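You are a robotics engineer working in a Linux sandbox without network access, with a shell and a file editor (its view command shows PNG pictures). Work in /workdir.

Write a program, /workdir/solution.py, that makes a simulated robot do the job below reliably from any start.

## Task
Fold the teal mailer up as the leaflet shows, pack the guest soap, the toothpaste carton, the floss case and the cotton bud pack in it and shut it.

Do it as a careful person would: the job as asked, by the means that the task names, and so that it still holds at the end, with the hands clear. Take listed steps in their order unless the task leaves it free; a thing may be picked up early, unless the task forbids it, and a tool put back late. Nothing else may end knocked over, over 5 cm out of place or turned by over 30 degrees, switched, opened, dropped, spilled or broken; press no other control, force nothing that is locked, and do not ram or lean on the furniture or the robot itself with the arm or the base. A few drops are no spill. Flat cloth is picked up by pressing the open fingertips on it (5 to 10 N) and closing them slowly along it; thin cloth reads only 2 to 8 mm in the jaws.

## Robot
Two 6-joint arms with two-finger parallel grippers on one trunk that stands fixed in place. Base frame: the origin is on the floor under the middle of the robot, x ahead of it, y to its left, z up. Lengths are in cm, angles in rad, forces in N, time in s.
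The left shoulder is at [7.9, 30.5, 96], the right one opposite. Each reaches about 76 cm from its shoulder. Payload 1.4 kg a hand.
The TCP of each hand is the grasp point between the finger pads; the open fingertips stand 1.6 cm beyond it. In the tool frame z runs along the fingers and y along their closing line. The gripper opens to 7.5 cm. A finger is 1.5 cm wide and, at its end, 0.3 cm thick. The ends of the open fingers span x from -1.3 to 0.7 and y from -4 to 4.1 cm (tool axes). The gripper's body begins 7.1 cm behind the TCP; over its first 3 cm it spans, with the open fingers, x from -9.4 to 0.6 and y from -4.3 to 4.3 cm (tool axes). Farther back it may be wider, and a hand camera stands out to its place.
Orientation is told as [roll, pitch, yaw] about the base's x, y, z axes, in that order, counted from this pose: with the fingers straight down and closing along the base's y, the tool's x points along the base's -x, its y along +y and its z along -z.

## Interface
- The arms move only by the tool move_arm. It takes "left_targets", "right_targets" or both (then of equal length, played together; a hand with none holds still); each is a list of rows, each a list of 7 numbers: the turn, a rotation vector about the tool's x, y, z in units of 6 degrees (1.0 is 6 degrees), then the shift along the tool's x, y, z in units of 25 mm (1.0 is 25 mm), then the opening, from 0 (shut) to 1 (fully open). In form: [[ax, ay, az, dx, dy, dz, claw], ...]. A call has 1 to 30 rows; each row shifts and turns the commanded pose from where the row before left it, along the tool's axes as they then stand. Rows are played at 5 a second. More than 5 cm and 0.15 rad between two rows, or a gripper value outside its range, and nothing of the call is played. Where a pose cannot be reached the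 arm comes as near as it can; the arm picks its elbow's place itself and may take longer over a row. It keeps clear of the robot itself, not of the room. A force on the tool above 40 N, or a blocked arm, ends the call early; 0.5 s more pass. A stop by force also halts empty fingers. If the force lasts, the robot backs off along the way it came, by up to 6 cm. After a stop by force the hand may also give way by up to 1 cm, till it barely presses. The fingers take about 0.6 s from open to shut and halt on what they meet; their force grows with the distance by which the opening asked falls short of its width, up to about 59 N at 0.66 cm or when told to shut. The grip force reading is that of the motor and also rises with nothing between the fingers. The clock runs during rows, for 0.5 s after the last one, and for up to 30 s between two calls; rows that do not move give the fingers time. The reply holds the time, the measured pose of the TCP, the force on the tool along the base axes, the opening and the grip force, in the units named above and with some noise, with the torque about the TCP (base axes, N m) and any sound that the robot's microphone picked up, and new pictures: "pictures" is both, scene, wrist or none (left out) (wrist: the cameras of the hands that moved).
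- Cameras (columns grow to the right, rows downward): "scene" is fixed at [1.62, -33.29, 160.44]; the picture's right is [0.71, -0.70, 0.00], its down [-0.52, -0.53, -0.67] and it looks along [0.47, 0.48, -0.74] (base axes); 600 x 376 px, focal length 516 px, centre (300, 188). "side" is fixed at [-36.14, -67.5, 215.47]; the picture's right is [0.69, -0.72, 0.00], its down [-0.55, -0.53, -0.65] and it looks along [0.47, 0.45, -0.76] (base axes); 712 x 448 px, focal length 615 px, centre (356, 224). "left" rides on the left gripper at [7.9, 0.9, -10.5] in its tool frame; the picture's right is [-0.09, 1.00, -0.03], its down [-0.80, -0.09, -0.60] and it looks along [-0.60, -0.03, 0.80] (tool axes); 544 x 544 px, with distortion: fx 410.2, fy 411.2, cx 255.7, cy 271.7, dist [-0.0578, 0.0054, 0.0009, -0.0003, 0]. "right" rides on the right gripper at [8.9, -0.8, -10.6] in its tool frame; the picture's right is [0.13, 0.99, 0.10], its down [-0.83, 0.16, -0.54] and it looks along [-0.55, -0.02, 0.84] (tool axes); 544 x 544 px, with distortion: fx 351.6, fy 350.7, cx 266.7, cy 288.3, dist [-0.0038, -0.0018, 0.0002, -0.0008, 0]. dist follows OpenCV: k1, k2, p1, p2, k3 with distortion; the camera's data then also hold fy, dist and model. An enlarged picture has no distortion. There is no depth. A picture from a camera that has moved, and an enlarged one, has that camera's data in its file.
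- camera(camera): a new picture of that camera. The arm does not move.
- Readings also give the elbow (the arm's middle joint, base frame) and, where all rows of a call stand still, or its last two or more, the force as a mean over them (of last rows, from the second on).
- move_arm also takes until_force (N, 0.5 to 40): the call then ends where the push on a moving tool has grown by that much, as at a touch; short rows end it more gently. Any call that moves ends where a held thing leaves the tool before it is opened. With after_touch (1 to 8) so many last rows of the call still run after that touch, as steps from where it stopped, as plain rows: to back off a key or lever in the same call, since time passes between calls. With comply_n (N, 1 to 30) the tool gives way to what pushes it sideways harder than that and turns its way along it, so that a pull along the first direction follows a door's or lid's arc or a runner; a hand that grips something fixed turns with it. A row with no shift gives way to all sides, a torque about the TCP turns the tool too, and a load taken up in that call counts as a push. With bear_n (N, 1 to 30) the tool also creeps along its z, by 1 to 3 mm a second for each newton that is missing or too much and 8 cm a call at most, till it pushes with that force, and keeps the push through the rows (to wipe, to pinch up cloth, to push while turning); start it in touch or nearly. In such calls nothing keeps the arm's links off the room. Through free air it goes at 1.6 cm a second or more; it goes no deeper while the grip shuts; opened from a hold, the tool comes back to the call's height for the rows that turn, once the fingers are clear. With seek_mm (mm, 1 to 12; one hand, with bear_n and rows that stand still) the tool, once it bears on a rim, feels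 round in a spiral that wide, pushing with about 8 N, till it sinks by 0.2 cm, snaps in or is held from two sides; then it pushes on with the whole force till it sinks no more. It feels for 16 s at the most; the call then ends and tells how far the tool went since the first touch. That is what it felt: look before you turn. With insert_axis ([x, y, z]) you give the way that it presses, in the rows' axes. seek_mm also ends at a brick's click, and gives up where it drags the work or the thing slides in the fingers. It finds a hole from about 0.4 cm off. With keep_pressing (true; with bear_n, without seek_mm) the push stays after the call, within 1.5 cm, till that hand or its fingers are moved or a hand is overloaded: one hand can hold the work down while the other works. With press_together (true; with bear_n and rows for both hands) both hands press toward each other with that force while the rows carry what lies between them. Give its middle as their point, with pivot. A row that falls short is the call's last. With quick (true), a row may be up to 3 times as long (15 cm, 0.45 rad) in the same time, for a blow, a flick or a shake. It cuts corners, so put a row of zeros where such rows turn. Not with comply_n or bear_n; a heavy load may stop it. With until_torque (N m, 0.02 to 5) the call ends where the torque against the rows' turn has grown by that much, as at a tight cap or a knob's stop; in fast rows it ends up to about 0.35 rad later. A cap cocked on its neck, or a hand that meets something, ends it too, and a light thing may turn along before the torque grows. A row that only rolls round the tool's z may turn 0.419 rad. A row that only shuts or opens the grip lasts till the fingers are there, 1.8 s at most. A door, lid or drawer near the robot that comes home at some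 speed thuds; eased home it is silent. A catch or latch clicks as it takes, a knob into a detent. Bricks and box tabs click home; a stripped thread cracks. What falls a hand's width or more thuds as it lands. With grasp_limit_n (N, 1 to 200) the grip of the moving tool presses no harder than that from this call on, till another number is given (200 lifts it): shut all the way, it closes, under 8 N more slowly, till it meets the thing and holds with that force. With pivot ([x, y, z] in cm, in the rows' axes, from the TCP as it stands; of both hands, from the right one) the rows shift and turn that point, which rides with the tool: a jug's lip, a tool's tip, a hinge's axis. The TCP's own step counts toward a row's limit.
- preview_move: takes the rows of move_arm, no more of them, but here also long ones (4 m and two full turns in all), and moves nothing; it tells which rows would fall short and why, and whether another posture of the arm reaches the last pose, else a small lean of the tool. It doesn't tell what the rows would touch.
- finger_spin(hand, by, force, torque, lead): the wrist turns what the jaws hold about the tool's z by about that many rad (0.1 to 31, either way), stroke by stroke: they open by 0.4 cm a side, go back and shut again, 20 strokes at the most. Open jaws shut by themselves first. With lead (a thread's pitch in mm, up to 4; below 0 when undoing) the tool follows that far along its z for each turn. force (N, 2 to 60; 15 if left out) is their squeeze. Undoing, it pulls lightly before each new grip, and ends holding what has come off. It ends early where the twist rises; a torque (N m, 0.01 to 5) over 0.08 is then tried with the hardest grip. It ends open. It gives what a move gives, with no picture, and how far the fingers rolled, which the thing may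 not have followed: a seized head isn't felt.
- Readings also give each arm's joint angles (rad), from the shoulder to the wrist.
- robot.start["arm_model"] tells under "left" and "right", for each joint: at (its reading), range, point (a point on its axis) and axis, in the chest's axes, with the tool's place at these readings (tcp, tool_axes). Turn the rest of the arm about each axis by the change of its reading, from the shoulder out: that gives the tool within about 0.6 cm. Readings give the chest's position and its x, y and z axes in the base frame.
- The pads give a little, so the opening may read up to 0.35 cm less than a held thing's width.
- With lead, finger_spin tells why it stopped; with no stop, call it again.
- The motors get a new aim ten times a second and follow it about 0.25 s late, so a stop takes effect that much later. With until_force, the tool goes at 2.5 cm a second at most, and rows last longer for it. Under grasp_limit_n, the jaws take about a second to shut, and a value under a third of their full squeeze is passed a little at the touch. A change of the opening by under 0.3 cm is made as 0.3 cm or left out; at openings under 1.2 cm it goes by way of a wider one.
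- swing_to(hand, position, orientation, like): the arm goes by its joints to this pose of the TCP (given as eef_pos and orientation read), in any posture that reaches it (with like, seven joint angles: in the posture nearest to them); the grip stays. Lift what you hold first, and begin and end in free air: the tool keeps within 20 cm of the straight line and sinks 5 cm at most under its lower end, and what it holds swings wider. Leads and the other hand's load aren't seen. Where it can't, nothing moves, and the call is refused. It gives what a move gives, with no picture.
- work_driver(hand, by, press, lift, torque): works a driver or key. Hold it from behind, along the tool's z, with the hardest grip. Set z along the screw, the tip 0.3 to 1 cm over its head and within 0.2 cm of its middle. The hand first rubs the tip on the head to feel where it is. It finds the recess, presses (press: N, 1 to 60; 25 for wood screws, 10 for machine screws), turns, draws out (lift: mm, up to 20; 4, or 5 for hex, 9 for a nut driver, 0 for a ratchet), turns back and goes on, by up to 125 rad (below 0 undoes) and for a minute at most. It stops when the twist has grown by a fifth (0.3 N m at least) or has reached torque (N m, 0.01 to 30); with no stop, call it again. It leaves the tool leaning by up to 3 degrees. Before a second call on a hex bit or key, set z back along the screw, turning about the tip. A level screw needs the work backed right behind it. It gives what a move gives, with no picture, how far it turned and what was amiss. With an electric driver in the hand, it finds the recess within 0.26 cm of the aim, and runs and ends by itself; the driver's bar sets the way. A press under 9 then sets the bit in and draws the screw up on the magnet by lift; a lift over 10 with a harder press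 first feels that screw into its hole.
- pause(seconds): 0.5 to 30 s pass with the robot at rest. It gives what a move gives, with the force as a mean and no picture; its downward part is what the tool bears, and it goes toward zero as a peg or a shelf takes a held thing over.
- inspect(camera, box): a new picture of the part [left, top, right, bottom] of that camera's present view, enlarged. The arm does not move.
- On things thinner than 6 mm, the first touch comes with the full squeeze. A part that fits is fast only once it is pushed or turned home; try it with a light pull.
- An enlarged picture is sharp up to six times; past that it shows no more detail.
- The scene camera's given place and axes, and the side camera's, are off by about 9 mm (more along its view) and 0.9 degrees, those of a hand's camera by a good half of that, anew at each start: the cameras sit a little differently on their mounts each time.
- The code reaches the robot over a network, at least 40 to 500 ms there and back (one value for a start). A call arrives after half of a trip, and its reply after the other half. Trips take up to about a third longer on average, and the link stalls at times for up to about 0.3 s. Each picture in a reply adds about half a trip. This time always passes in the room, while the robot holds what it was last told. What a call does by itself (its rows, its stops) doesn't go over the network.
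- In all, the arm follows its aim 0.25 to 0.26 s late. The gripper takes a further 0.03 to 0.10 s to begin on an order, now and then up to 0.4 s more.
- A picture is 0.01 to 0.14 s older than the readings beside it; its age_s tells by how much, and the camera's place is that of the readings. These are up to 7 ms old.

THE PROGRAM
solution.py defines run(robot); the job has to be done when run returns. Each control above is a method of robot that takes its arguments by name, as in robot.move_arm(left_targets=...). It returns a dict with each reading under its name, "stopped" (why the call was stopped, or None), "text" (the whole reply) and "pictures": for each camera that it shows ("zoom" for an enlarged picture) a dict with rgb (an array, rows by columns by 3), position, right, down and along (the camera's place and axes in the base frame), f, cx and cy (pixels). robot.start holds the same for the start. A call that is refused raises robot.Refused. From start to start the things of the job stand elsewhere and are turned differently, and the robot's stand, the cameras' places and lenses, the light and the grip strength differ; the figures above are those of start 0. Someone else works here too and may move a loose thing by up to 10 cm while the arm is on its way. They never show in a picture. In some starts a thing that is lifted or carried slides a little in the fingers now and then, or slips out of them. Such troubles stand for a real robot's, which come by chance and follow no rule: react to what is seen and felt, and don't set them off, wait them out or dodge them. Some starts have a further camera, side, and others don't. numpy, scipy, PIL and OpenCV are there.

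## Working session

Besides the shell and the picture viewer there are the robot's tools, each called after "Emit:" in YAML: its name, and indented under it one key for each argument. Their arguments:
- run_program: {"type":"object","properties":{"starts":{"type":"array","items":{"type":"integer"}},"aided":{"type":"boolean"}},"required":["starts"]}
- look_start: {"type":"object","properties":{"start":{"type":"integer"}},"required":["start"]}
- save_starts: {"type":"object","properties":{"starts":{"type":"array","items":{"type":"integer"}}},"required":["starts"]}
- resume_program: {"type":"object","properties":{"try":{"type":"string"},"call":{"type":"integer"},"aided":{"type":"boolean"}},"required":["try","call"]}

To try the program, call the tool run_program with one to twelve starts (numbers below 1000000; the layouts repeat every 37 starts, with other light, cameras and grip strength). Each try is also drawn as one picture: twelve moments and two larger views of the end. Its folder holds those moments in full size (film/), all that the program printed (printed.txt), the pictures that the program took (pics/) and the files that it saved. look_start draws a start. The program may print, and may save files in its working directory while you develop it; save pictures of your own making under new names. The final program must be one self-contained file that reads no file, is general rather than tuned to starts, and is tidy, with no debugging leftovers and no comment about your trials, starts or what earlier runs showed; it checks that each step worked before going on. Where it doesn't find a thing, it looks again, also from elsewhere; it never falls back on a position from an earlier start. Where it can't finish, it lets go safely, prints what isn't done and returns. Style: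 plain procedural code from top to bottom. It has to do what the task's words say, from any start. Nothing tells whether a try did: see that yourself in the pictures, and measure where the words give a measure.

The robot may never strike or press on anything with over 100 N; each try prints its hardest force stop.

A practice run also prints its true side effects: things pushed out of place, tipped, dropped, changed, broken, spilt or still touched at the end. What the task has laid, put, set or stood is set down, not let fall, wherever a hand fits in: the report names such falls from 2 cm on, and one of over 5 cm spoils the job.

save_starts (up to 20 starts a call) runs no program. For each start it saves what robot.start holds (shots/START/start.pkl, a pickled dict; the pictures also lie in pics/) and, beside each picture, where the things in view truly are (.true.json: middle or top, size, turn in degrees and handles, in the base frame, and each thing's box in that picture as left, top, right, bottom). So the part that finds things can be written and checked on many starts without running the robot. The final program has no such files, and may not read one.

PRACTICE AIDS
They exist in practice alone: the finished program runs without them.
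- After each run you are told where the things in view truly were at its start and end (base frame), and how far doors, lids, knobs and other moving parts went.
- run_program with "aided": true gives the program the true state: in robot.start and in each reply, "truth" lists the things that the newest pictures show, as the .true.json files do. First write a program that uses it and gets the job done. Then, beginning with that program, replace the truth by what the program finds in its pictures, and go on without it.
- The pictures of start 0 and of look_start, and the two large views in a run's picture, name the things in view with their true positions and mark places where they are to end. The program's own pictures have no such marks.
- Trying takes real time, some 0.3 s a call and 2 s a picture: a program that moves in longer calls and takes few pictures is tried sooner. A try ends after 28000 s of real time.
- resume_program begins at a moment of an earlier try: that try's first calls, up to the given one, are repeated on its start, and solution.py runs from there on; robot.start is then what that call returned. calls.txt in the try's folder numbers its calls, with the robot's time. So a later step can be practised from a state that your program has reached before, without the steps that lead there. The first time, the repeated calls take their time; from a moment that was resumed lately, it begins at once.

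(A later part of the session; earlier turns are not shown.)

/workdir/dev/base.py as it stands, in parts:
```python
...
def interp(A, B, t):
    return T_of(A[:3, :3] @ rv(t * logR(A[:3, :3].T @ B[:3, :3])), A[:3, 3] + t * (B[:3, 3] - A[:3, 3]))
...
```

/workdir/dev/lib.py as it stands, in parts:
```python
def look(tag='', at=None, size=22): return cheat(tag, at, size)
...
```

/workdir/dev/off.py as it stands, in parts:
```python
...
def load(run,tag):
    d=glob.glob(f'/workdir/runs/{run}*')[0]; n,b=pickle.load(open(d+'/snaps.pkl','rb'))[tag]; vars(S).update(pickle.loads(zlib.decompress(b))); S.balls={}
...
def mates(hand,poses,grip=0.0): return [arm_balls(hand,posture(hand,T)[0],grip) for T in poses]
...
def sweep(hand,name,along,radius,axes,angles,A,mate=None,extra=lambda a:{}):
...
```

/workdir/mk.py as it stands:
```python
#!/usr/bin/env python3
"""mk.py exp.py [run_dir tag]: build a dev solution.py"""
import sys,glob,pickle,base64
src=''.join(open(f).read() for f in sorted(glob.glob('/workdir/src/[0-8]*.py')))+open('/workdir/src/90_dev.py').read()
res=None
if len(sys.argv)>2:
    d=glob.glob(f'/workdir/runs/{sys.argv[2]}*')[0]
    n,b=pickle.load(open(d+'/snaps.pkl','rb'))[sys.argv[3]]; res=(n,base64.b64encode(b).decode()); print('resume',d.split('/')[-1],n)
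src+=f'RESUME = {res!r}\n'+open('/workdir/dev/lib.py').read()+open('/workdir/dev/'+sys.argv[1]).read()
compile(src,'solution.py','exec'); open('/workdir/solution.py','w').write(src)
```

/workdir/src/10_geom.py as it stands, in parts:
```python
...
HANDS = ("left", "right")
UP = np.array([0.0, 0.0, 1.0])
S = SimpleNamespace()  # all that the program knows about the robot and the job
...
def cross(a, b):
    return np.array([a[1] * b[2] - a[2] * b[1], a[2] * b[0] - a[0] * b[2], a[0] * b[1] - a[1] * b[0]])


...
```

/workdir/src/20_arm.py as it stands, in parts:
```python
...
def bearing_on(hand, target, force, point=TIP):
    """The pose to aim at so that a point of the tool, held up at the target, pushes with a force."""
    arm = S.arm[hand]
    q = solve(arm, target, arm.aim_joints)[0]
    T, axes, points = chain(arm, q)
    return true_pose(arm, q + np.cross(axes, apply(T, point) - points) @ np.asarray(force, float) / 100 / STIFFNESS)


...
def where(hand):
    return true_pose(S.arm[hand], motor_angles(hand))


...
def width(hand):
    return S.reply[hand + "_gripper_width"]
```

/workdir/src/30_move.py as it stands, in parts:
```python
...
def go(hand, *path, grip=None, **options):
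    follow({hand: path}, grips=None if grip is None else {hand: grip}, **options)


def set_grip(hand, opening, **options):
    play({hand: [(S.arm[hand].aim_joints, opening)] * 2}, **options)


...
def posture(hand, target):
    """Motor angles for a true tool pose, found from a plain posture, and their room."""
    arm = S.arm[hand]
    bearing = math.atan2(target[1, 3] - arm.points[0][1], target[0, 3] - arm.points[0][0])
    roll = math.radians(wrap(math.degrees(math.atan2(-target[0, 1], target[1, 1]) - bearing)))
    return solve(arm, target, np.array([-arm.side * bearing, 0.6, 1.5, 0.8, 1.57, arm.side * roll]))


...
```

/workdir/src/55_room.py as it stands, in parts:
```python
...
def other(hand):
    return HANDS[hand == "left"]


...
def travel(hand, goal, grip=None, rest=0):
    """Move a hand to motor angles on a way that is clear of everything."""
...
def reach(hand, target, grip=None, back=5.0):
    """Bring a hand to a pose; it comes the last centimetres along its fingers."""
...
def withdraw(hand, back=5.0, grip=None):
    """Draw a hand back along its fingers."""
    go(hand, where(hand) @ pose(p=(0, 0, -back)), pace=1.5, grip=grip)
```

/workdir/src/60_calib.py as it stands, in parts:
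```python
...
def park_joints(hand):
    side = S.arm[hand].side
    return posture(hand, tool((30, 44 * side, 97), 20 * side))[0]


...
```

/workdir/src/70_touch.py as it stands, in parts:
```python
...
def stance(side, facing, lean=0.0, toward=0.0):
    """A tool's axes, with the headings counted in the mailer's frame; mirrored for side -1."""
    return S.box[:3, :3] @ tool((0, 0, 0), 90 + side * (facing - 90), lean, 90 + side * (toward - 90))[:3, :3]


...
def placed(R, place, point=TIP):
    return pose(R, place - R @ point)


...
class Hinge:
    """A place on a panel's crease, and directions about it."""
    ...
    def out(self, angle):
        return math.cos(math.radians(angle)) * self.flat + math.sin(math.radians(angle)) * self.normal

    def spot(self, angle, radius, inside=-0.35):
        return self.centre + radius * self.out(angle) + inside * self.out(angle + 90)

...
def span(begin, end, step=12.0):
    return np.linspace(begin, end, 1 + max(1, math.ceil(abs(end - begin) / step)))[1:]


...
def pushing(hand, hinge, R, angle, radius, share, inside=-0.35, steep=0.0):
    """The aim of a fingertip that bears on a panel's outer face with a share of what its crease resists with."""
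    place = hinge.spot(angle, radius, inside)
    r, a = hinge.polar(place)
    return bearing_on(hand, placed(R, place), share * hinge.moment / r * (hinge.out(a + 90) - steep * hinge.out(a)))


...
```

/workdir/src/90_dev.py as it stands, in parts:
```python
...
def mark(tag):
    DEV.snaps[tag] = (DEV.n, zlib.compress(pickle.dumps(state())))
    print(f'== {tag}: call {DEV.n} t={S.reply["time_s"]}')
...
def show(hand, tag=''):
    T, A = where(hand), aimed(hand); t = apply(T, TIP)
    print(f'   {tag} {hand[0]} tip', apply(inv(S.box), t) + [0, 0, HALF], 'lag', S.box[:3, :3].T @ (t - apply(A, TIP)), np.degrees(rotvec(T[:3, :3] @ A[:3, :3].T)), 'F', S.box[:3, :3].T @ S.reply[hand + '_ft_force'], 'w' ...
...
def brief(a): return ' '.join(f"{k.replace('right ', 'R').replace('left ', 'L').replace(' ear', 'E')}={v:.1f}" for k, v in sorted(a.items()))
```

```bash
cd /workdir; cat src/90_dev.py dev/lib.py dev/off.py dev/x34.py dev/x33.py dev/pics.py dev/trace.py
```

```text
# ---------------------------------------------------------------- dev harness
import pickle, base64, zlib, traceback, os
np.set_printoptions(precision=2, suppress=True, linewidth=200)
DEV = SimpleNamespace(n=0, log=[], snaps={})
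SHORT = {'front wall': 'front', 'back wall': 'back', 'tuck flap': 'flap', 'lid': 'lid'}
for _s in ('left ', 'right '):
    SHORT.update({_s + a: _s + b for a, b in (('front ear', 'front ear'), ('back ear', 'back ear'), ('outer wall', 'outer'), ('wall top', 'rim'), ('inner wall', 'inner'), ('lid wing', 'wing'))})
def _slim(o):
    if isinstance(o, dict): return {k: (np.zeros(v.shape, np.uint8) if k == 'rgb' else _slim(v)) for k, v in o.items()}
    if isinstance(o, SimpleNamespace): return SimpleNamespace(**_slim(vars(o)))
    if isinstance(o, list): return [_slim(v) for v in o]
    return o
def state(): return _slim({k: v for k, v in vars(S).items() if k != 'robot'})
def call(name, **arguments):
    DEV.n += 1
    reply = getattr(S.robot, name)(**arguments)
    if "left_eef_pos" in reply:
        S.reply, S.balls = reply, {}
        if reply['stopped'] or any('reach' in k for k in reply): print('  !!', DEV.n, reply['stopped'], [str(reply[k])[:200] for k in reply if 'reach' in k])
        extra = [f'{k}: {reply[k]}' for k in reply if any(w in k for w in ('sound', 'hear', 'microphone'))]
        if extra: print('  ~~', DEV.n, extra)
    S.clicks = getattr(S, 'clicks', 0) + str(reply.get('heard')).count('click')
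    e = dict(n=DEV.n, name=name, reply=reply if not reply.get('pictures') else dict(reply), last={k: v for k, v in S.reply.items() if k != 'pictures'}, aim={h: a.aim_joints for h, a in S.arm.items()})
    if reply.get('pictures'):
        e['state'] = {k: v for k, v in state().items() if k != 'reply'}
        e['reply']['pictures'] = {c: dict(p, rgb=None, png=cv2.imencode('.png', p['rgb'])[1]) for c, p in reply['pictures'].items()}
    DEV.log.append(e); DEV.last = reply
    return reply
def mark(tag):
    DEV.snaps[tag] = (DEV.n, zlib.compress(pickle.dumps(state())))
    print(f'== {tag}: call {DEV.n} t={S.reply["time_s"]}')
def truth(r=None):
    r = r or DEV.last
    t = r.get('truth') or []
    m = [x for x in t if x['name'] == 'teal mailer']
    return (m[0] if m else None), {SHORT[x['name'][12:]]: x['now'] for x in t if 'now' in x}
def peek(tag='', cam='scene', at=None, size=26, only=None):
    if cam in S.fixed:
        fx = S.fixed[cam]; p = fx.picture; H, W = p['rgb'].shape[:2]
        c = apply(S.box, (0, 3, 3) if at is None else at)
        u = project(p, fx.pose, c); r = p['f'] * size / np.linalg.norm(c - fx.pose[:3, 3])
        box = [int(max(0, u[0] - r)), int(max(0, u[1] - r * H / W)), int(min(W, u[0] + r)), int(min(H, u[1] + r * H / W))]
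        r = call('inspect', camera=cam, box=box)
    else: r = call('camera', camera=cam)
    m, a = truth(r); DEV.log[-1]['tag'] = tag
    print(f'[{DEV.n}] {tag}', m and (m['centre'], m['yaw'], m['tilt']), brief({k: v for k, v in a.items() if abs(v - S.angles.get(k, 0)) > 0.6 or k in (only or ())}))
    return m, a
def show(hand, tag=''):
    T, A = where(hand), aimed(hand); t = apply(T, TIP)
    print(f'   {tag} {hand[0]} tip', apply(inv(S.box), t) + [0, 0, HALF], 'lag', S.box[:3, :3].T @ (t - apply(A, TIP)), np.degrees(rotvec(T[:3, :3] @ A[:3, :3].T)), 'F', S.box[:3, :3].T @ S.reply[hand + '_ft_force'], 'w', width(hand))
def run(robot):
    try:
        if RESUME:
            DEV.n = RESUME[0]; vars(S).update(pickle.loads(zlib.decompress(base64.b64decode(RESUME[1])))); S.robot = robot
            if 'left_eef_pos' in robot.start: S.reply = robot.start
            DEV.last = robot.start
            S.balls = {}; S.held = getattr(S, 'held', None)
            if not hasattr(S, 'angles'): S.angles = {}
        main(robot)
    except Exception:
        print(traceback.format_exc()[-1500:])
    finally:
        pickle.dump(DEV.log, open('log.pkl', 'wb')); pickle.dump(DEV.snaps, open('snaps.pkl', 'wb'))
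def P(x, y, z): return apply(S.box, (x, y, z - HALF))
def V(x, y, z): return S.box[:3, :3] @ np.array([x, y, z], float)
def mt(x, y, z, facing, lean=0, toward=0, point=TIP):
    y0 = yaw_of(S.box); return tool(P(x, y, z), facing + y0, lean, toward + y0, point)
def cheat(tag='', at=None, size=22, cam=None, only=None):
    cam = cam or max(S.fixed, key=lambda c: seen_share(c, apply(S.box, (0, 3, 3) if at is None else at)))
    m, a = peek(tag, cam, at, size, only)
    if m:
        if not hasattr(S, 'gauge'): S.gauge = S.box[:3, 3] - m['centre']
        S.box = upright(m['centre'][0] + S.gauge[0], m['centre'][1] + S.gauge[1], S.box[2, 3], m['yaw'])
    S.angles.update(a); return a
def seen_share(c, X):
    b = np.vstack([arm_balls(h, S.arm[h].aim_joints, S.arm[h].grip) for h in HANDS]); e = S.fixed[c].pose[:3, 3]
    pts = X + np.array([(i, j, 0) for i in (-8, 0, 8) for j in (-8, 0, 8)]); d = pts - e; d /= np.linalg.norm(d, axis=1)[:, None]
    v = b[:, :3] - e; t = v @ d.T
    return (np.sqrt(np.maximum((v * v).sum(1)[:, None] - t * t, 0)) > b[:, 3:]).all(0).sum()
def clear(hand, tag=''):
    arm = S.arm[hand]; q = motor_angles(hand); b = arm_balls(hand, q, arm.grip)
    g = panel_gaps(b[2 * len(FINGER_BALLS):], panel_poses(S.box, S.angles)); k = min(g, key=g.get)
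    print(f'   {tag} {hand[0]} body-{k} {g[k]:.1f} mate {gaps(hand, q, arm.grip)[1]:.1f} room {solve(arm, aimed(hand), q)[1]:.2f}')
def brief(a): return ' '.join(f"{k.replace('right ', 'R').replace('left ', 'L').replace(' ear', 'E')}={v:.1f}" for k, v in sorted(a.items()))
def look(tag='', at=None, size=22): return cheat(tag, at, size)
def force(hand): return S.box[:3, :3].T @ S.reply[hand + '_ft_force']
def carry(target):
    for _ in range(4):
        if abs(wrap(yaw_of(target) - yaw_of(S.box))) < 7 and np.linalg.norm((target[:3, 3] - S.box[:3, 3])[:2]) < 2.5: return
        best = None
        for hand in HANDS:
            for sign in (1, -1):
                hinge = Hinge('flap', 0); a = S.angles['flap']; z, y = -hinge.out(a), sign * hinge.out(a + 90)
                G = placed(np.c_[cross(y, z), y, z], hinge.spot(a, 2.8, 0)); rel = inv(S.box) @ G
                q, room = posture(hand, G @ pose(p=(0, 0, -5))); share = 0
                if room < 0.1 or gaps(hand, q, 0.5)[4] < 0.5: continue
                for t in np.linspace(0, 1, 11):
                    q, room = solve(S.arm[hand], blend(S.box, target, t) @ rel, q)
                    if room < 0.15 or gaps(hand, q, 0)[4] < 0.5: break
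                    share = t
                print('   option', hand, sign, share)
                if best is None or share > best[0]: best = share, hand, rel
        share, hand, rel = best
        park(other(hand)); reach(hand, S.box @ rel, 0.5); set_grip(hand, 0.0, grasp_limit_n=20); print('w', width(hand))
        way = [blend(S.box, target, t) for t in np.linspace(0, share, 9)]
        go(hand, *[shifted(T @ rel, 0.6 * UP) for T in way], way[-1] @ rel, pace=1.2, rest=2); S.box = way[-1]
        set_grip(hand, 0.5, grasp_limit_n=200); withdraw(hand); look('carried')
def note(*a, **k): print(*a, **k)
import sys,glob,pickle,zlib,itertools
RESUME=None
exec(''.join(open(f).read() for f in sorted(glob.glob('/workdir/src/*.py')))+open('/workdir/dev/lib.py').read())
def load(run,tag):
    d=glob.glob(f'/workdir/runs/{run}*')[0]; n,b=pickle.load(open(d+'/snaps.pkl','rb'))[tag]; vars(S).update(pickle.loads(zlib.decompress(b))); S.balls={}
def score(hand,T,states,skip=('floor',),grip=0.0,mate=None):
    q,room=posture(hand,T)
    if room<0: return -9,room,''
    b=arm_balls(hand,q,grip); best=(99,'')
    nf=2*len(FINGER_BALLS)
    for a in states:
        P_=panel_poses(S.box,a)
        g=panel_gaps(b[:-6],{k:v for k,v in P_.items() if k not in skip}); g.update({k+'*':v for k,v in panel_gaps(b[nf:-6],{k:v for k,v in P_.items() if k in skip}).items()})
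        k=min(g,key=g.get)
        if g[k]<best[0]: best=(g[k],k)
    t=(b[nf:,2]-b[nf:,3]).min()-S.table
    if t<best[0]: best=(t,'table')
    t=body_gap(b[:-6])
    if t<best[0]: best=(t,'trunk')
    if mate is not None:
        t=min(ball_gap(b,m) for m in mate)
        if t<best[0]: best=(t,'mate')
    return best[0],room,best[1]
def search(hand,tips,states,skip=('floor',),facings=range(0,360,20),leans=(0,15,25,35,45),towards=range(0,360,30),top=8,**k):
    out=[]
    for tip in tips:
        for f in facings:
            for l in leans:
                for t in (towards if l else (0,)):
                    g,room,w=score(hand,mt(*tip,f,l,t),states,skip,**k)
                    if room>0.15: out.append((round(float(g),1),round(float(room),2),w,tip,f,l,t))
    out.sort(reverse=True)
    for o in out[:top]: print(o)
def mates(hand,poses,grip=0.0): return [arm_balls(hand,posture(hand,T)[0],grip) for T in poses]
def sc(hand,T,states,**k):
    g,r,w=score(hand,T,states,**k); return f'{g:.1f}/{r:.2f}/{w}'
def sweep(hand,name,along,radius,axes,angles,A,mate=None,extra=lambda a:{}):
    out=[]
    for a in angles:
        S.angles=dict(A); S.angles[name]=a; S.angles.update(extra(a)); h=Hinge(name,along); T=placed(axes(a),h.spot(a,radius,-0.6))
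        g,r,w=score(hand,T,[S.angles],skip=(name,),mate=mate); q=posture(hand,T)[0]
        own=panel_gaps(arm_balls(hand,q,0)[:2*len(FINGER_BALLS)],panel_poses(S.box,S.angles))[name]
        out.append(f'{a}:{g:.1f}{w.replace("right ","").replace("left ","L")}/{r:.1f}/{own:.1f}')
    print(' '.join(out))
def rows_for(hand, qs):
    arm = S.arm[hand]; prev = arm.aim; rows = []
    Ts = [chain(arm, q)[0] for q in qs]
    for T in [pose(blend(prev, Ts[0], 0.5)[:3, :3], (40, prev[1, 3], 90))] + Ts:
        step = offset(inv(prev) @ T); prev = T
        rows.append([*map(float, step[3:] / math.radians(6)), *map(float, step[:3] / 2.5), 0.0])
    return rows
def main(robot):
    rng = np.random.default_rng(0); data = []
    swing({h: posture(h, tool((38, 30 * S.arm[h].side, 92), 0))[0] for h in HANDS}, {h: 0.0 for h in HANDS})
    while len(data) < 500:
        tracks = {}
        for b in HANDS:
            s = S.arm[b].side; x, z = rng.uniform(33, 50), rng.uniform(75, 92); br = -40 * s
            o = br + rng.uniform(-110, 110), rng.uniform(0, 65), br + rng.uniform(-100, 100); track = []
            for y in np.linspace(18, -3, 29):
                T = tool((x, y * s, z), *o)
                q, room = posture(b, T) if not track else solve(S.arm[b], T, q)
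                if room < 0.02: break
                track.append(q)
            tracks[b] = track
        n = min(map(len, tracks.values()))
        if n < 20: continue
        r = robot.preview_move(**{b + '_targets': rows_for(b, tracks[b][:n]) for b in HANDS})
        data.append(({b: tracks[b][:1] + tracks[b][:n] for b in HANDS}, r['text']))
    pickle.dump((data, state()), open('probe.pkl', 'wb'))
    for d in data[:3]: print(d[1][:400])
def main(robot):
    unpin(); travel('left', park_joints('left')); hand = 'left'
    hold_floor('right'); look('pinned')
    prise(hand, Hinge(hand + ' rim', 0), 6.74, 10, 36, 2); look('prised', at=(-17, 0, 2), size=12); mark('prised')
    roll_wall(hand); look('out'); press_rim(hand); look('pressed')
    travel('left', park_joints('left')); unpin(); travel('right', park_joints('right')); look('end'); mark('sides')
import sys,glob,pickle,cv2,numpy as np
sys.path.insert(0,'/workdir')
from mont import mont
d=sorted(glob.glob(f'/workdir/runs/{sys.argv[1]}*'))[-1]; L=pickle.load(open(d+'/log.pkl','rb'))
cols=int(sys.argv[2]) if len(sys.argv)>2 else 4; sc=float(sys.argv[3]) if len(sys.argv)>3 else 0.7
sel=[int(a) for a in sys.argv[4:]]
ims=[];lab=[]
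for e in L:
    for c,p in (e['reply'].get('pictures') or {}).items():
        if len(sel)==2 and not sel[0]<=e['n']<=sel[1]: continue
        if len(sel) not in(0,2) and e['n'] not in sel: continue
        if not sel and 'tag' not in e: continue
        im=cv2.imdecode(p['png'],1)[...,::-1].astype(np.float32); im=np.clip(im*min(2.2,215/np.percentile(im,98)),0,255).astype(np.uint8)
        ims.append(np.ascontiguousarray(im)); lab.append(f"{e['n']} {e.get('tag',c)}")
mont(ims,'/workdir/m.png',cols,sc,lab)
import sys,glob,pickle,numpy as np
exec(''.join(open(f).read() for f in sorted(glob.glob('/workdir/src/[0-8]*.py'))))
np.set_printoptions(precision=2,suppress=True,linewidth=200)
d=sorted(glob.glob(f'/workdir/runs/{sys.argv[1]}*'))[-1]; L=pickle.load(open(d+'/log.pkl','rb'))
h=sys.argv[2]; a,b=int(sys.argv[3]),int(sys.argv[4])
sts=[e for e in L if 'state' in e]
for e in L:
    if not a<=e['n']<=b or e['name']!='move_arm': continue
    st=([x for x in sts if x['n']<=e['n']] or sts)[-1 if any(x['n']<=e['n'] for x in sts) else 0]['state']; arm=st['arm'][h]; r=e['last']; B=st['box']
    q=solve_chain(arm,read_pose(r,h),np.array(r[h+'_joint angles'])[JOINTS])[0]
    T,A=true_pose(arm,q),true_pose(arm,e['aim'][h]); t=apply(T,TIP)
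    print(e['n'],r['time_s'],'tip',apply(inv(B),t)+[0,0,HALF],'lag',B[:3,:3].T@(t-apply(A,TIP)),'F',B[:3,:3].T@r[h+'_ft_force'],'w',r[h+'_gripper_width'],'dq',np.degrees(q-e['aim'][h]))
```

```bash
cd /workdir; cat src/40_see.py src/60_calib.py; ls runs | tail -8; ls runs/049*; cat shots/12/*scene*.true.json shots/12/pics/*scene*.true.json 2>/dev/null | head -c 3500
```

```text
# ---------------------------------------------------------------- cameras

def camera_pose(picture):
    return pose(orthonormal(np.array([picture["right"], picture["down"], picture["along"]]).T), picture["position"])


def project(lens, camera, X):
    c = (np.asarray(X, float) - camera[:3, 3]) @ camera[:3, :3]
    z = np.maximum(c[..., 2], 0.5)
    x, y = c[..., 0] / z, c[..., 1] / z
    if lens.get("dist") is not None:
        k1, k2, p1, p2, k3 = lens["dist"]
        r2 = np.minimum(x * x + y * y, 2.0)
        d = 1 + r2 * (k1 + r2 * (k2 + r2 * k3))
        x, y = x * d + 2 * p1 * x * y + p2 * (r2 + 2 * x * x), y * d + p1 * (r2 + 2 * y * y) + 2 * p2 * x * y
    return np.stack([lens["f"] * x + lens["cx"] - 0.5, lens.get("fy", lens["f"]) * y + lens["cy"] - 0.5], -1)


def hand_hulls(opening):
    """Corner points of the convex pieces of a gripper, in its tool frame."""
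    cuts = [(1.6, -0.7, 0.22), (-1.0, -3.1, 0.65), (-3.5, -5.5, 1.55), (-5.3, -9.4, 2.3), (-6.6, -9.4, 2.3)]
    hulls = [[(x, s * (opening / 2 + y), z) for z, back, thick in pair for x in (back, 0.6) for y in (0, thick)]
             for s in (1, -1) for pair in zip(cuts, cuts[1:])]
    hulls.append([(x, y, z) for x in (-9.4, 0.7) for y in (-4.4, 4.4) for z in (-6.2, -9.5)])
    return [np.array(hull, float) for hull in hulls]


def cover(lens, camera, hulls, grow):
    """Mask of what some convex pieces cover in a picture."""
    mask = np.zeros(lens["rgb"].shape[:2], np.uint8)
    for hull in hulls:
        if ((hull - camera[:3, 3]) @ camera[:3, 2]).max() > 1:
            cv2.fillConvexPoly(mask, cv2.convexHull(np.clip(project(lens, camera, hull), -9999, 9999).astype(np.int32)), 1)
    return cv2.dilate(mask, np.ones((2 * grow + 1, 2 * grow + 1), np.uint8)) > 0


def smooth(rgb, sigma):
    return cv2.GaussianBlur(rgb.astype(np.float32), (0, 0), sigma)


def teal_mask(rgb):
    r, g, b = cv2.split(smooth(rgb, 1.0))
    return (g - r > 0.17 * (g + r) + 2) & (b < 1.35 * g) & (b > 0.6 * g)


def sample(image, uv, outside=0.0):
    return map_coordinates(image, [uv[..., 1], uv[..., 0]], order=1, cval=outside)


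def find_steps(image, uv, normals, reach):
    """Places near uv where the image falls most steeply along the normals, and by how much."""
    t = np.arange(-reach - 1, reach + 1.01, 0.5)
    values = sample(image, uv[:, None] + t[None, :, None] * normals[:, None], np.nan)
    fall, t = np.nan_to_num(values[:, :-4] - values[:, 4:]), t[2:-2]
    best = np.argmax(fall * (1 - 0.3 * (t / reach) ** 2), 1)
    i, k = np.clip(best, 1, len(t) - 2), np.arange(len(uv))
    a, b, c = fall[k, i - 1], fall[k, i], fall[k, i + 1]
    shift = t[i] + 0.25 * np.clip((a - c) / np.minimum(a - 2 * b + c, -1e-6), -2, 2)
    return uv + shift[:, None] * normals, np.where(best == i, b, 0)


def edge_normals(lens, camera, X, along, outward):
    uv = project(lens, camera, X)
    tangent = project(lens, camera, X + 0.05 * along) - uv
    normals = np.c_[tangent[:, 1], -tangent[:, 0]] / (np.linalg.norm(tangent, axis=1)[:, None] + 1e-9)
    return uv, normals * np.sign(np.sum(normals * (project(lens, camera, X + 0.05 * outward) - uv), 1))[:, None]


def hidden(mask, uv):
    return sample(mask.astype(np.float32), uv, 1.0) > 0.01


# ---------------------------------------------------------------- the flat blank as a calibration target

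def shift_scores(image, inside, outside, shifts):
    return (sample(image, inside[None] + shifts[:, None]) - sample(image, outside[None] + shifts[:, None])).sum(1)


def fit_blank(picture, camera, blocked, search):
    """Pose of a camera in the flat blank's frame, refined from a guess that may be some pixels off, and its covariance."""
    r, g, _ = cv2.split(smooth(picture["rgb"], 0.7))
    teal, along = teal_mask(picture["rgb"]), np.cross(UP, BLANK_OUT)
    if (teal & ~blocked).sum() < 800:
        return None
    level = np.median((g - r)[teal])
    if search:
        vote = cv2.GaussianBlur(np.where(blocked, 0, np.where(teal, 1, -1)).astype(np.float32), (0, 0), 2)
        shifts = np.array([(a, b) for a in range(-search, search + 1, 4) for b in range(-search, search + 1, 4)])
        guesses = []
        for roll in (-6, -3, 0, 3, 6):
            rolled = camera @ pose(turn(UP, roll))
            uv, n = edge_normals(picture, rolled, BLANK[::2], along[::2], BLANK_OUT[::2])
            scores = shift_scores(vote, uv - 7 * n, uv + 7 * n, shifts)
            du, dv = shifts[scores.argmax()] / picture["f"]
            guesses.append((scores.max(), rolled @ pose(rot([dv, -du, 0]))))
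        camera = max(guesses, key=lambda guess: guess[0])[1]
    guess, prior = camera, np.diag([0.3] * 3 + [120.0] * 3)
    for reach in (16, 12, 8, 6, 4, 3, 3):
        uv, n = edge_normals(picture, camera, BLANK, along, BLANK_OUT)
        found, fall = find_steps(g - r, uv, n, reach)
        seen = ~hidden(blocked, found) & (apply(inv(camera), BLANK)[:, 2] > 3)
        k = seen & (fall > 0.2 * level)
        if k.sum() < 40:
            return None
        for _ in range(3):
            miss = np.sum((project(picture, camera, BLANK[k]) - found[k]) * n[k], 1)
            J = np.array([np.sum((project(picture, camera @ nudge(e), BLANK[k]) - found[k]) * n[k], 1) - miss
                          for e in np.eye(6) * 1e-4]).T / 1e-4
            weight = 1 / (1 + (5 * miss / reach) ** 2)
            information = J.T @ (J * weight[:, None]) + prior
            camera = camera @ nudge(-np.linalg.solve(information, J.T @ (weight * miss) + prior @ offset(inv(guess) @ camera)))
    good = (np.abs(miss) < 0.8).sum()
    if good < 40 or good < 0.55 * seen.sum():
        return None
    return camera, 0.5 * np.linalg.inv(information), good


def top_view(picture, camera, image, height, corner, size, cell):
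    """An image of a camera as it lies on a level plane; x runs along the rows, y along the columns."""
    x, y = np.meshgrid(corner[0] + cell * np.arange(size[0]), corner[1] + cell * np.arange(size[1]), indexing="ij")
    uv = project(picture, camera, np.stack([x, y, np.full_like(x, height)], -1)).astype(np.float32)
    return cv2.remap(image, uv[..., 0], uv[..., 1], cv2.INTER_LINEAR)


def search_blank(picture, camera, height):
    """Rough pose of the flat blank in a picture of a fixed camera."""
    cell, corner, half = 0.6, np.array([-20.0, -85.0]), 56
    vote = top_view(picture, camera, np.where(teal_mask(picture["rgb"]), 1, -0.6).astype(np.float32), height, corner, (230, 284), cell)
    best = -np.inf, None
    for yaw in range(0, 360, 3):
        shape = np.zeros((2 * half + 1, 2 * half + 1), np.uint8)
        for panel in PANELS.values():
            cv2.fillPoly(shape, [np.round((panel.outline @ turn(UP, yaw)[:2, :2].T)[:, ::-1] / cell + half).astype(np.int32)], 1)
        halo = cv2.dilate(shape, np.ones((9, 9), np.uint8))
        scores = cv2.matchTemplate(vote, 2.0 * shape.astype(np.float32) - halo, cv2.TM_CCORR)
        if scores.max() > best[0]:
            x, y = corner + cell * (np.array(np.unravel_index(scores.argmax(), scores.shape)) + half)
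            best = scores.max(), upright(x, y, height, yaw)
    return best[1]


def finger_edges():
    """Points on the open fingertips' outline as the hand's camera sees it, with the edges' directions."""
    points, along, outward = [], [], []
    for s in (1, -1):
        corners = np.array([(0.55, s * 4.39, -1.0), (0.55, s * 3.97, 1.6), (0.55, s * 3.75, 1.6), (-0.7, s * 3.75, 1.6), (-3.1, s * 3.75, -1.0)])
        for a, b, out, places in zip(corners, corners[1:], ((0, s, 0), (1, 0, 1), (0, -s, 0), (0, -s, 0)),
                                     (np.linspace(0.3, 0.92, 8), np.linspace(0.25, 0.65, 5), np.linspace(0.25, 0.85, 5), np.linspace(0.1, 0.6, 4))):
            points += [a + t * (b - a) for t in places]
            along += [unit(b - a)] * len(places)
            outward += [unit(out)] * len(places)
    return np.array(points), np.array(along), np.array(outward)


def find_fingertips(arm, pictures):
    """Match the open fingertips' outline, which stays dark in all of a hand's pictures."""
    gray = smooth(np.max([p["rgb"].max(2) for p in pictures], 0), 0.6)
    points, along, outward = finger_edges()
    uv, normals = edge_normals(pictures[0], arm.seat, points, along, outward)
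    shifts = np.array([(a, b) for a in range(-45, 46) for b in range(-45, 46)], float)
    dark = -np.log(np.minimum(gray, 2.2 * np.median(sample(gray, uv + (0, 70) - 12 * normals))) + 5)
    found, fall = np.zeros_like(uv), np.zeros(len(uv))
    for finger in (points[:, 1] > 0, points[:, 1] < 0):
        u, n = uv[finger], normals[finger]
        shift = shifts[shift_scores(dark, u - 2 * n, u + 2 * n, shifts).argmax()]
        found[finger], fall[finger] = find_steps(-gray, u + shift, n, 3)
    arm.tips = points[fall > 4], found[fall > 4], normals[fall > 4]


def arm_misfit(arm, error, places):
    """How badly a set of errors explains what the hand's camera saw."""
    seat = arm.seat @ nudge(error[16:])
    misfit = [(error - ERROR_MEAN) / ERROR_SPREAD]
    for view in arm.views:
        predicted = inv(places[view.place]) @ true_pose(arm, view.joints, error, view.load) @ seat
        misfit.append(view.weight @ offset(inv(view.camera) @ predicted))
    if arm.tips is not None:
        points, found, normals = arm.tips
        misfit.append(np.sum((project(arm.lens, seat, points) - found) * normals, 1))
    return np.concatenate(misfit)


def calibrate():
    """Fit both arms' errors, the table's height and each place at which the blank was seen."""
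    count, size = len(S.places), len(ERROR_MEAN)
    before = np.array([(T[0, 3], T[1, 3], yaw_of(T)) for T in S.places])

    def unpack(x):
        return [upright(a, b, x[-1], yaw) for a, b, yaw in x[2 * size:-1].reshape(count, 3)]

    def misfit(x):
        places = unpack(x)
        return np.concatenate([arm_misfit(S.arm[hand], x[i * size:(i + 1) * size], places) for i, hand in enumerate(HANDS)]
                              + [(x[2 * size:-1] - before.ravel()) / 5, [(x[-1] - S.rough_height) / 1.0]])

    x = np.concatenate([S.arm[hand].error for hand in HANDS] + [before.ravel(), [S.places[-1][2, 3]]])
    scale = np.concatenate([ERROR_SPREAD, ERROR_SPREAD, np.ones(3 * count + 1)])
    for robust in (False, True):
        x = least_squares(misfit, x, x_scale=scale, loss="soft_l1" if robust else "linear", f_scale=2.0, max_nfev=5).x
    for i, hand in enumerate(HANDS):
        S.arm[hand].error = x[i * size:(i + 1) * size]
    S.places = unpack(x)
    S.box, S.table = S.places[-1], x[-1] - HALF
    for fixed in S.fixed.values():
        if fixed.in_blank is not None:
            fixed.pose = S.places[fixed.place] @ fixed.in_blank


def hand_camera(hand):
    arm = S.arm[hand]
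    return where(hand) @ arm.seat @ nudge(arm.error[16:])


def shoot(name):
    return call("camera", camera=name)["pictures"][name]


def view_blank(hand, search):
    """Take a picture of the flat blank with a hand's camera and keep what it tells of the arm."""
    arm, picture = S.arm[hand], shoot(hand)
    blocked = cover(picture, arm.seat, hand_hulls(width(hand)), 16)
    fit = fit_blank(picture, inv(S.places[-1]) @ hand_camera(hand), blocked, search)
    if fit is not None:
        joints = motor_angles(hand)
        covariance = fit[1] + np.diag([0.06 ** 2] * 3 + [math.radians(0.12) ** 2] * 3)
        arm.views.append(SimpleNamespace(camera=fit[0], weight=np.linalg.cholesky(np.linalg.inv(covariance)).T,
                                         joints=joints, load=gravity_load(arm, joints), place=len(S.places) - 1))
    return picture


def park_joints(hand):
    side = S.arm[hand].side
    return posture(hand, tool((30, 44 * side, 97), 20 * side))[0]


def park(*hands, grip=1.0):
    swing({hand: park_joints(hand) for hand in hands}, {hand: grip for hand in hands})


def find_blank():
    """Find the flat blank in the fixed cameras, which also tells how these truly stand."""
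    found = []
    for name, fixed in S.fixed.items():
        picture = shoot(name)
        fixed.picture = picture
        guess = search_blank(picture, fixed.pose, S.rough_height)
        fit = fit_blank(picture, inv(guess) @ fixed.pose, np.zeros(picture["rgb"].shape[:2], bool), 0)
        if fit is not None:
            fixed.in_blank, fixed.place = fit[0], len(S.places)
            found.append((fit[2], guess))
    if not found:
        return False
    S.places.append(max(found, key=lambda f: f[0])[1])
    S.box = S.places[-1]
    return True


def viewing_postures(hand, count, rng):
    """Varied postures from which a hand's camera sees much of the blank."""
    arm, centre, candidates = S.arm[hand], apply(S.box, (0, 6, 0)), []
    bearing = math.degrees(math.atan2(centre[1] - arm.points[0][1], centre[0] - arm.points[0][0]))
    border_points = apply(S.box, BLANK[::4])
    for _ in range(1500):
        R = tool((0, 0, 0), bearing + rng.uniform(-95, 95), rng.uniform(0, 50), bearing + rng.uniform(-110, 110))[:3, :3]
        eye = centre + np.r_[rng.uniform(-9, 9, 2), 0] - rng.uniform(26, 46) * (R @ unit([-0.35, 0, 0.94]))
        T = pose(R, eye - R @ arm.seat[:3, 3])
        uv = project(arm.lens, T @ arm.seat, border_points)
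        visible = np.mean((uv.min(1) > 10) & (uv[:, 0] < 534) & (uv[:, 1] < 290))
        if T[2, 3] > centre[2] + 11 and 22 < T[0, 3] < 50 and T[1, 3] * arm.side > -12 and visible > 0.5:
            q, room = posture(hand, T)
            if room > 0.1:
                candidates.append(q)
                if len(candidates) >= 8 * count:
                    break
    chosen = []
    while candidates and len(chosen) < count:
        known = chosen + [view.joints for view in arm.views] or [arm.aim_joints]
        chosen.append(candidates.pop(int(np.argmax([min(np.linalg.norm((q - k) * (2, 1, 1, 1, 1, 0.6)) for k in known) for q in candidates]))))
    ordered = [arm.aim_joints]
    while chosen:
        ordered.append(chosen.pop(int(np.argmin([np.abs(q - ordered[-1]).max() for q in chosen]))))
    return ordered[1:]


def survey(count):
    """Look at the flat blank from several postures of each arm, and calibrate the arms on it."""
    rng = np.random.default_rng(len(S.places))
    for hand in HANDS:
        arm, pictures = S.arm[hand], []
        for q in viewing_postures(hand, count, rng):
            swing({hand: q}, {hand: 1.0}, rest=2)
            pictures.append(view_blank(hand, 24 if arm.tips is not None else 56))
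        if arm.tips is None and pictures:
            find_fingertips(arm, pictures)
        park(hand)
    calibrate()


def begin(robot):
    start = robot.start
    S.robot, S.reply, S.balls, S.held, S.clicks = robot, start, {}, None, 0
    S.arm = {hand: new_arm(start, hand) for hand in HANDS}
    for hand, arm in S.arm.items():
        arm.lens = start["pictures"][hand]
        arm.seat = inv(arm.aim) @ camera_pose(arm.lens)
    S.fixed = {name: SimpleNamespace(pose=camera_pose(picture), stated=camera_pose(picture), in_blank=None)
               for name, picture in start["pictures"].items() if name not in HANDS}
    S.places, S.rough_height, S.angles = [], 74.0, dict.fromkeys(PANELS, 0.0)


044_start12
045_start12
046_start12
047_start12
048_start12
049_start12
050_start12
051_start12
calls.txt
film
film.png
log.pkl
pics
printed.txt
snaps.pkl
solution.py
{"time_s": 0.0, "things": [{"name": "teal mailer", "centre": [43.4, -0.2, 73.6], "size": [20.6, 11.8, 0.3], "yaw": -156.0, "tilt": 0, "foot_top_z": [73.5, 73.8], "box": [235, 173, 321, 237]}, {"name": "guest soap", "centre": [31.8, -34.0, 74.5], "size": [6.6, 4.4, 2.0], "yaw": 145.0, "tilt": 0, "foot_top_z": [73.5, 75.5], "box": [260, 315, 297, 347]}, {"name": "teal mailer inside", "top": [43.6, -0.6, 73.8], "size": [16.2, 9.1], "yaw": -156.0}, {"name": "toothpaste carton", "centre": [44.9, 27.2, 74.5], "size": [9.6, 2.6, 2.0], "yaw": 177.0, "tilt": 0, "foot_top_z": [73.5, 75.5]}, {"name": "floss case", "centre": [40.2, -30.4, 74.3], "size": [4.2, 4.2, 1.7], "yaw": -172.0, "tilt": 0, "foot_top_z": [73.5, 75.2], "box": [298, 289, 323, 315]}, {"name": "cotton bud pack", "centre": [28.5, 38.1, 74.4], "size": [7.8, 3.6, 1.8], "yaw": 172.0, "tilt": 0, "foot_top_z": [73.5, 75.3], "box": [184, 125, 208, 138]}, {"name": "teal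 mailer right front ear", "centre": [28.3, 2.8, 73.6], "handles": [[26.6, 1.6, 73.6]], "moves": "turns", "axis": [-0.4, 0.92, 0.0], "pivot": [30.6, 4.1, 73.6], "now": -0.0, "shut_open": [90.0, 0.0], "box": [209, 199, 235, 221]}, {"name": "teal mailer front wall", "centre": [39.8, 8.0, 73.6], "moves": "turns", "axis": [0.92, 0.4, 0.0], "pivot": [41.0, 5.2, 73.6], "now": 0.0, "shut_open": [90.0, 0.0], "box": [222, 170, 290, 211]}, {"name": "teal mailer right back ear", "centre": [35.4, -13.3, 73.6], "handles": [[33.3, -13.8, 73.6]], "moves": "turns", "axis": [-0.4, 0.92, 0.0], "pivot": [37.9, -12.5, 73.6], "now": 0.0, "shut_open": [90.0, 0.0], "box": [250, 237, 281, 260]}, {"name": "teal mailer right wall top", "centre": [28.0, -6.9, 73.6], "moves": "turns", "axis": [-0.4, 0.92, 0.0], "pivot": [28.4, -6.8, 73.6], "now": 0.0, "shut_open": [90.0, 0.0], "box": [215, 225, 244, 252]}, {"name": "teal mailer right outer wall", "centre": [31.1, -5.6, 73.6], "moves": "turns", "axis": [-0.4, 0.92, 0.0], "pivot": [33.9, -4.3, 73.6], "now": -0.0, "shut_open": [90.0, 0.0], "box": [215, 212, 264, 252]}, {"name": "teal mailer right inner wall", "centre": [25.0, -8.3, 73.6], "handles": [[22.9, -9.2, 73.6]], "moves": "turns", "axis": [-0.4, 0.92, 0.0], "pivot": [27.7, -7.1, 73.6], "now": 0.0, "shut_open": [90.0, 0.0], "box": [196, 226, 243, 267]}, {"name": "teal mailer right lid wing", "centre": [40.1, -21.1, 73.6], "handles": [[38.6, -23.1, 73.6]], "moves": "turns", "axis": [-0.4, 0.92, 0.0], "pivot": [42.0, -20.0, 73.6], "now": 0.0, "shut_open": [90.0, 0.0], "box": [281, 249, 317, 286]}, {"name": "teal mailer back wall", "centre": [47.0, -8.4, 73.6], "moves": "turns", "axis": [-0.92, -0.4, 0.0], "pivot": [45.8, -5.6, 73.6], "now": -0.0, "shut_open": [90.0, 0.0], "box": [265, 195, 337, 251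]}, {"name": "teal mailer left front ear", "centre": [51.4, 13.0, 73.6], "handles": [[53.5, 13.4, 73.6]], "moves": "turns", "axis": [0.4, -0.92, 0.0], "pivot": [48.9, 12.1, 73.6], "now": -0.0, "shut_open": [90.0, 0.0], "box": [286, 158, 301, 173]}, {"name": "teal mailer lid", "centre": [50.5, -16.4, 73.6], "moves": "turns", "axis": [-0.92, -0.4, 0.0], "pivot": [48.2, -11.2, 73.6], "now": -0.0, "shut_open": [90.0, 0.0], "box": [285, 208, 369, 279]}]}
```

View /workdir/runs/049_start12/film.png

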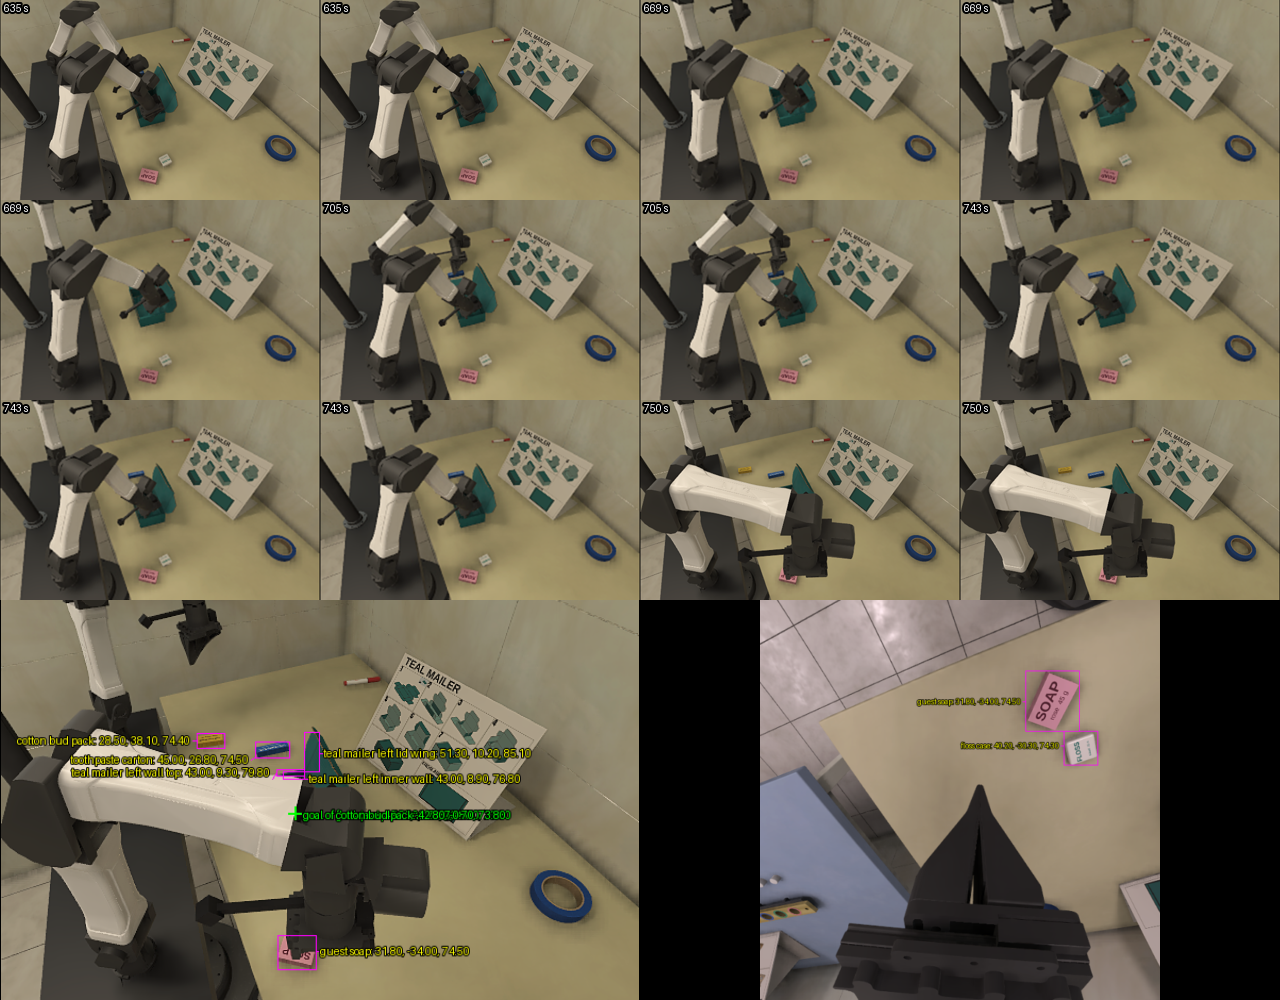

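```bash
cd /workdir; cat > /tmp/w1.py <<'E'
exec(open('/workdir/dev/off.py').read())
load('049','sides'); A=dict(S.angles); print(brief(A), S.table, S.box[:3,3])
def flap_grip(hand,x):
    side=-S.arm[hand].side
    h=Hinge('flap',x*side); a=S.angles['flap']; out=[]
    for sign in (1,-1):
        z,y=-h.out(a),sign*h.out(a+90)
        G=placed(np.c_[cross(y,z),y,z],h.spot(a,2.5,0)); q,room=posture(hand,G); print(hand,sign,round(room,2)); out.append((room,G))
    return max(out,key=lambda o:o[0])[1]
for hand in HANDS:
    side=-S.arm[hand].side; S.angles=dict(A)
    M=mates(other(hand),[flap_grip(other(hand),4)])
    for name,f in dict(a=lambda a: stance(side,np.interp(a,(60,165),(95,45)),55,np.interp(a,(60,165),(185,135))),
                   b=lambda a: stance(side,np.interp(a,(60,165),(95,40)),np.interp(a,(60,165),(50,62)),np.interp(a,(60,165),(185,130))),
                   c=lambda a: stance(side,np.interp(a,(60,165),(190,160)),78,np.interp(a,(60,165),(190,160))),
                   d=lambda a: stance(side,np.interp(a,(60,165),(100,25)),np.interp(a,(60,165),(50,55)),np.interp(a,(60,165),(190,130))),
                   ).items():
        print(hand,name,end=' '); sweep(hand,hand+' wing',18.3,4.2,f,(0,40,80,110,140,165),A,M)
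E
python3 /tmp/w1.py
```

```text
back=87.9 flap=54.7 front=89.3 LbackE=89.5 LfrontE=89.5 Linner=98.9 Louter=89.6 Lrim=80.4 Lwing=0.0 lid=-21.6 RbackE=90.0 RfrontE=89.5 Rinner=98.3 Router=89.6 Rrim=80.9 Rwing=-0.6 73.40444720205632 [43.34 -0.77 73.55]
right 1 0.7
right -1 -0.02
left a 0:-9.0/-2.7/-0.2 40:-9.0/-0.0/-0.1 80:3.3lid/0.5/0.2 110:3.0lid/0.7/0.3 140:2.2lid/0.9/0.2 165:1.0lid/0.8/0.1
left b 0:-9.0/-2.5/-0.2 40:3.5lid/0.0/-0.1 80:3.4lid/0.6/0.2 110:3.0lid/0.7/0.3 140:2.4lid/0.9/0.3 165:1.1lid/0.7/0.2
left c 0:-9.0/-8.1/-0.1 40:-9.0/-5.9/3.7 80:3.7lid/0.1/0.2 110:3.6lid/0.2/0.4 140:2.3flap/0.3/0.3 165:0.9flap/0.5/0.2
left d 0:-9.0/-3.8/-0.1 40:-9.0/-1.8/-0.2 80:3.3lid/0.5/0.2 110:2.9lid/0.7/0.3 140:2.4lid/0.8/0.3 165:1.1lid/0.5/0.2
left 1 0.07
left -1 0.6
right a 0:3.9lid/0.4/-0.3 40:3.6lid/0.5/-0.1 80:3.4lid/0.6/0.2 110:3.0lid/0.7/0.4 140:2.3lid/0.9/0.2 165:1.1lid/0.8/0.1
right b 0:3.8lid/0.4/-0.3 40:3.6lid/0.5/-0.1 80:3.4lid/0.6/0.2 110:3.1lid/0.7/0.3 140:2.5lid/0.8/0.3 165:1.2lid/0.7/0.2
right c 0:-9.0/-1.0/-0.2 40:-9.0/-0.1/-0.0 80:3.7lid/0.1/0.3 110:3.6lid/0.2/0.4 140:2.3flap/0.4/0.3 165:0.9flap/0.6/0.2
right d 0:3.8lid/0.2/-0.3 40:3.5lid/0.3/-0.0 80:3.3lid/0.6/0.2 110:3.0lid/0.7/0.3 140:2.4lid/0.7/0.3 165:1.1lid/0.4/0.2
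```

```bash
cd /workdir; cat > dev/x35.py <<'E'
def hold_flap(hand, lid=-5):
    side = -S.arm[hand].side
    def grip_at(angle):
        S.angles['lid'] = angle
        h = Hinge('flap', 4 * side); a = S.angles['flap']; z, y = -h.out(a), -side * h.out(a + 90) * -1
        return placed(np.c_[cross(y, z), y, z], h.spot(a, 2.3, 0))
    now = S.angles['lid']
    reach(hand, grip_at(now), 0.5); set_grip(hand, 0.0, grasp_limit_n=25); print('w', width(hand))
    T = grip_at(lid)
    go(hand, bearing_on(hand, T, -6 * UP), pace=0.7, rest=1)
def fold_wing(hand, top):
    name, side = hand + ' wing', -S.arm[hand].side
    hinge, angle = Hinge(name, 18.3), S.angles[name]
    def axes(a): return stance(side, *[np.interp(a, (60, 165), pair) for pair in ((90, 40), (50, 62), (178, 130))])
    def aim(a, share): return pushing(hand, hinge, axes(a), a, 4.1, share, -0.6)
    reach(hand, placed(axes(angle), hinge.spot(angle, 4.1, -2.0)), 0.0, 3)
    go(hand, aim(angle - 5, 0), *[aim(a, 1.1) for a in span(angle, 90)], pace=0.7, rest=1); look('90', (0, 5, 10), 16); show(hand)
    go(hand, *[aim(a, 1.1) for a in span(90, top)], pace=0.7, rest=4); look('over', (0, 5, 10), 16); show(hand); show(other(hand))
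    go(hand, *[aim(a, 0) for a in span(top, 62)], pace=1.2)
    withdraw(hand, 5)
def main(robot):
    for hand in ('right', 'left'):
        o = other(hand)
        hold_flap(o); look('held', (0, 5, 10), 16)
        fold_wing(hand, 160); look('folded', (0, 5, 10), 16)
        go(o, where(o)); set_grip(o, 0.5, grasp_limit_n=200); withdraw(o, 6); look('free', (0, 5, 10), 16)
        travel(o, park_joints(o))
    travel('left', park_joints('left')); look('end'); mark('wings')
E
./mk.py x35.py 049 sides
```

```text
resume 049_start12 417
```

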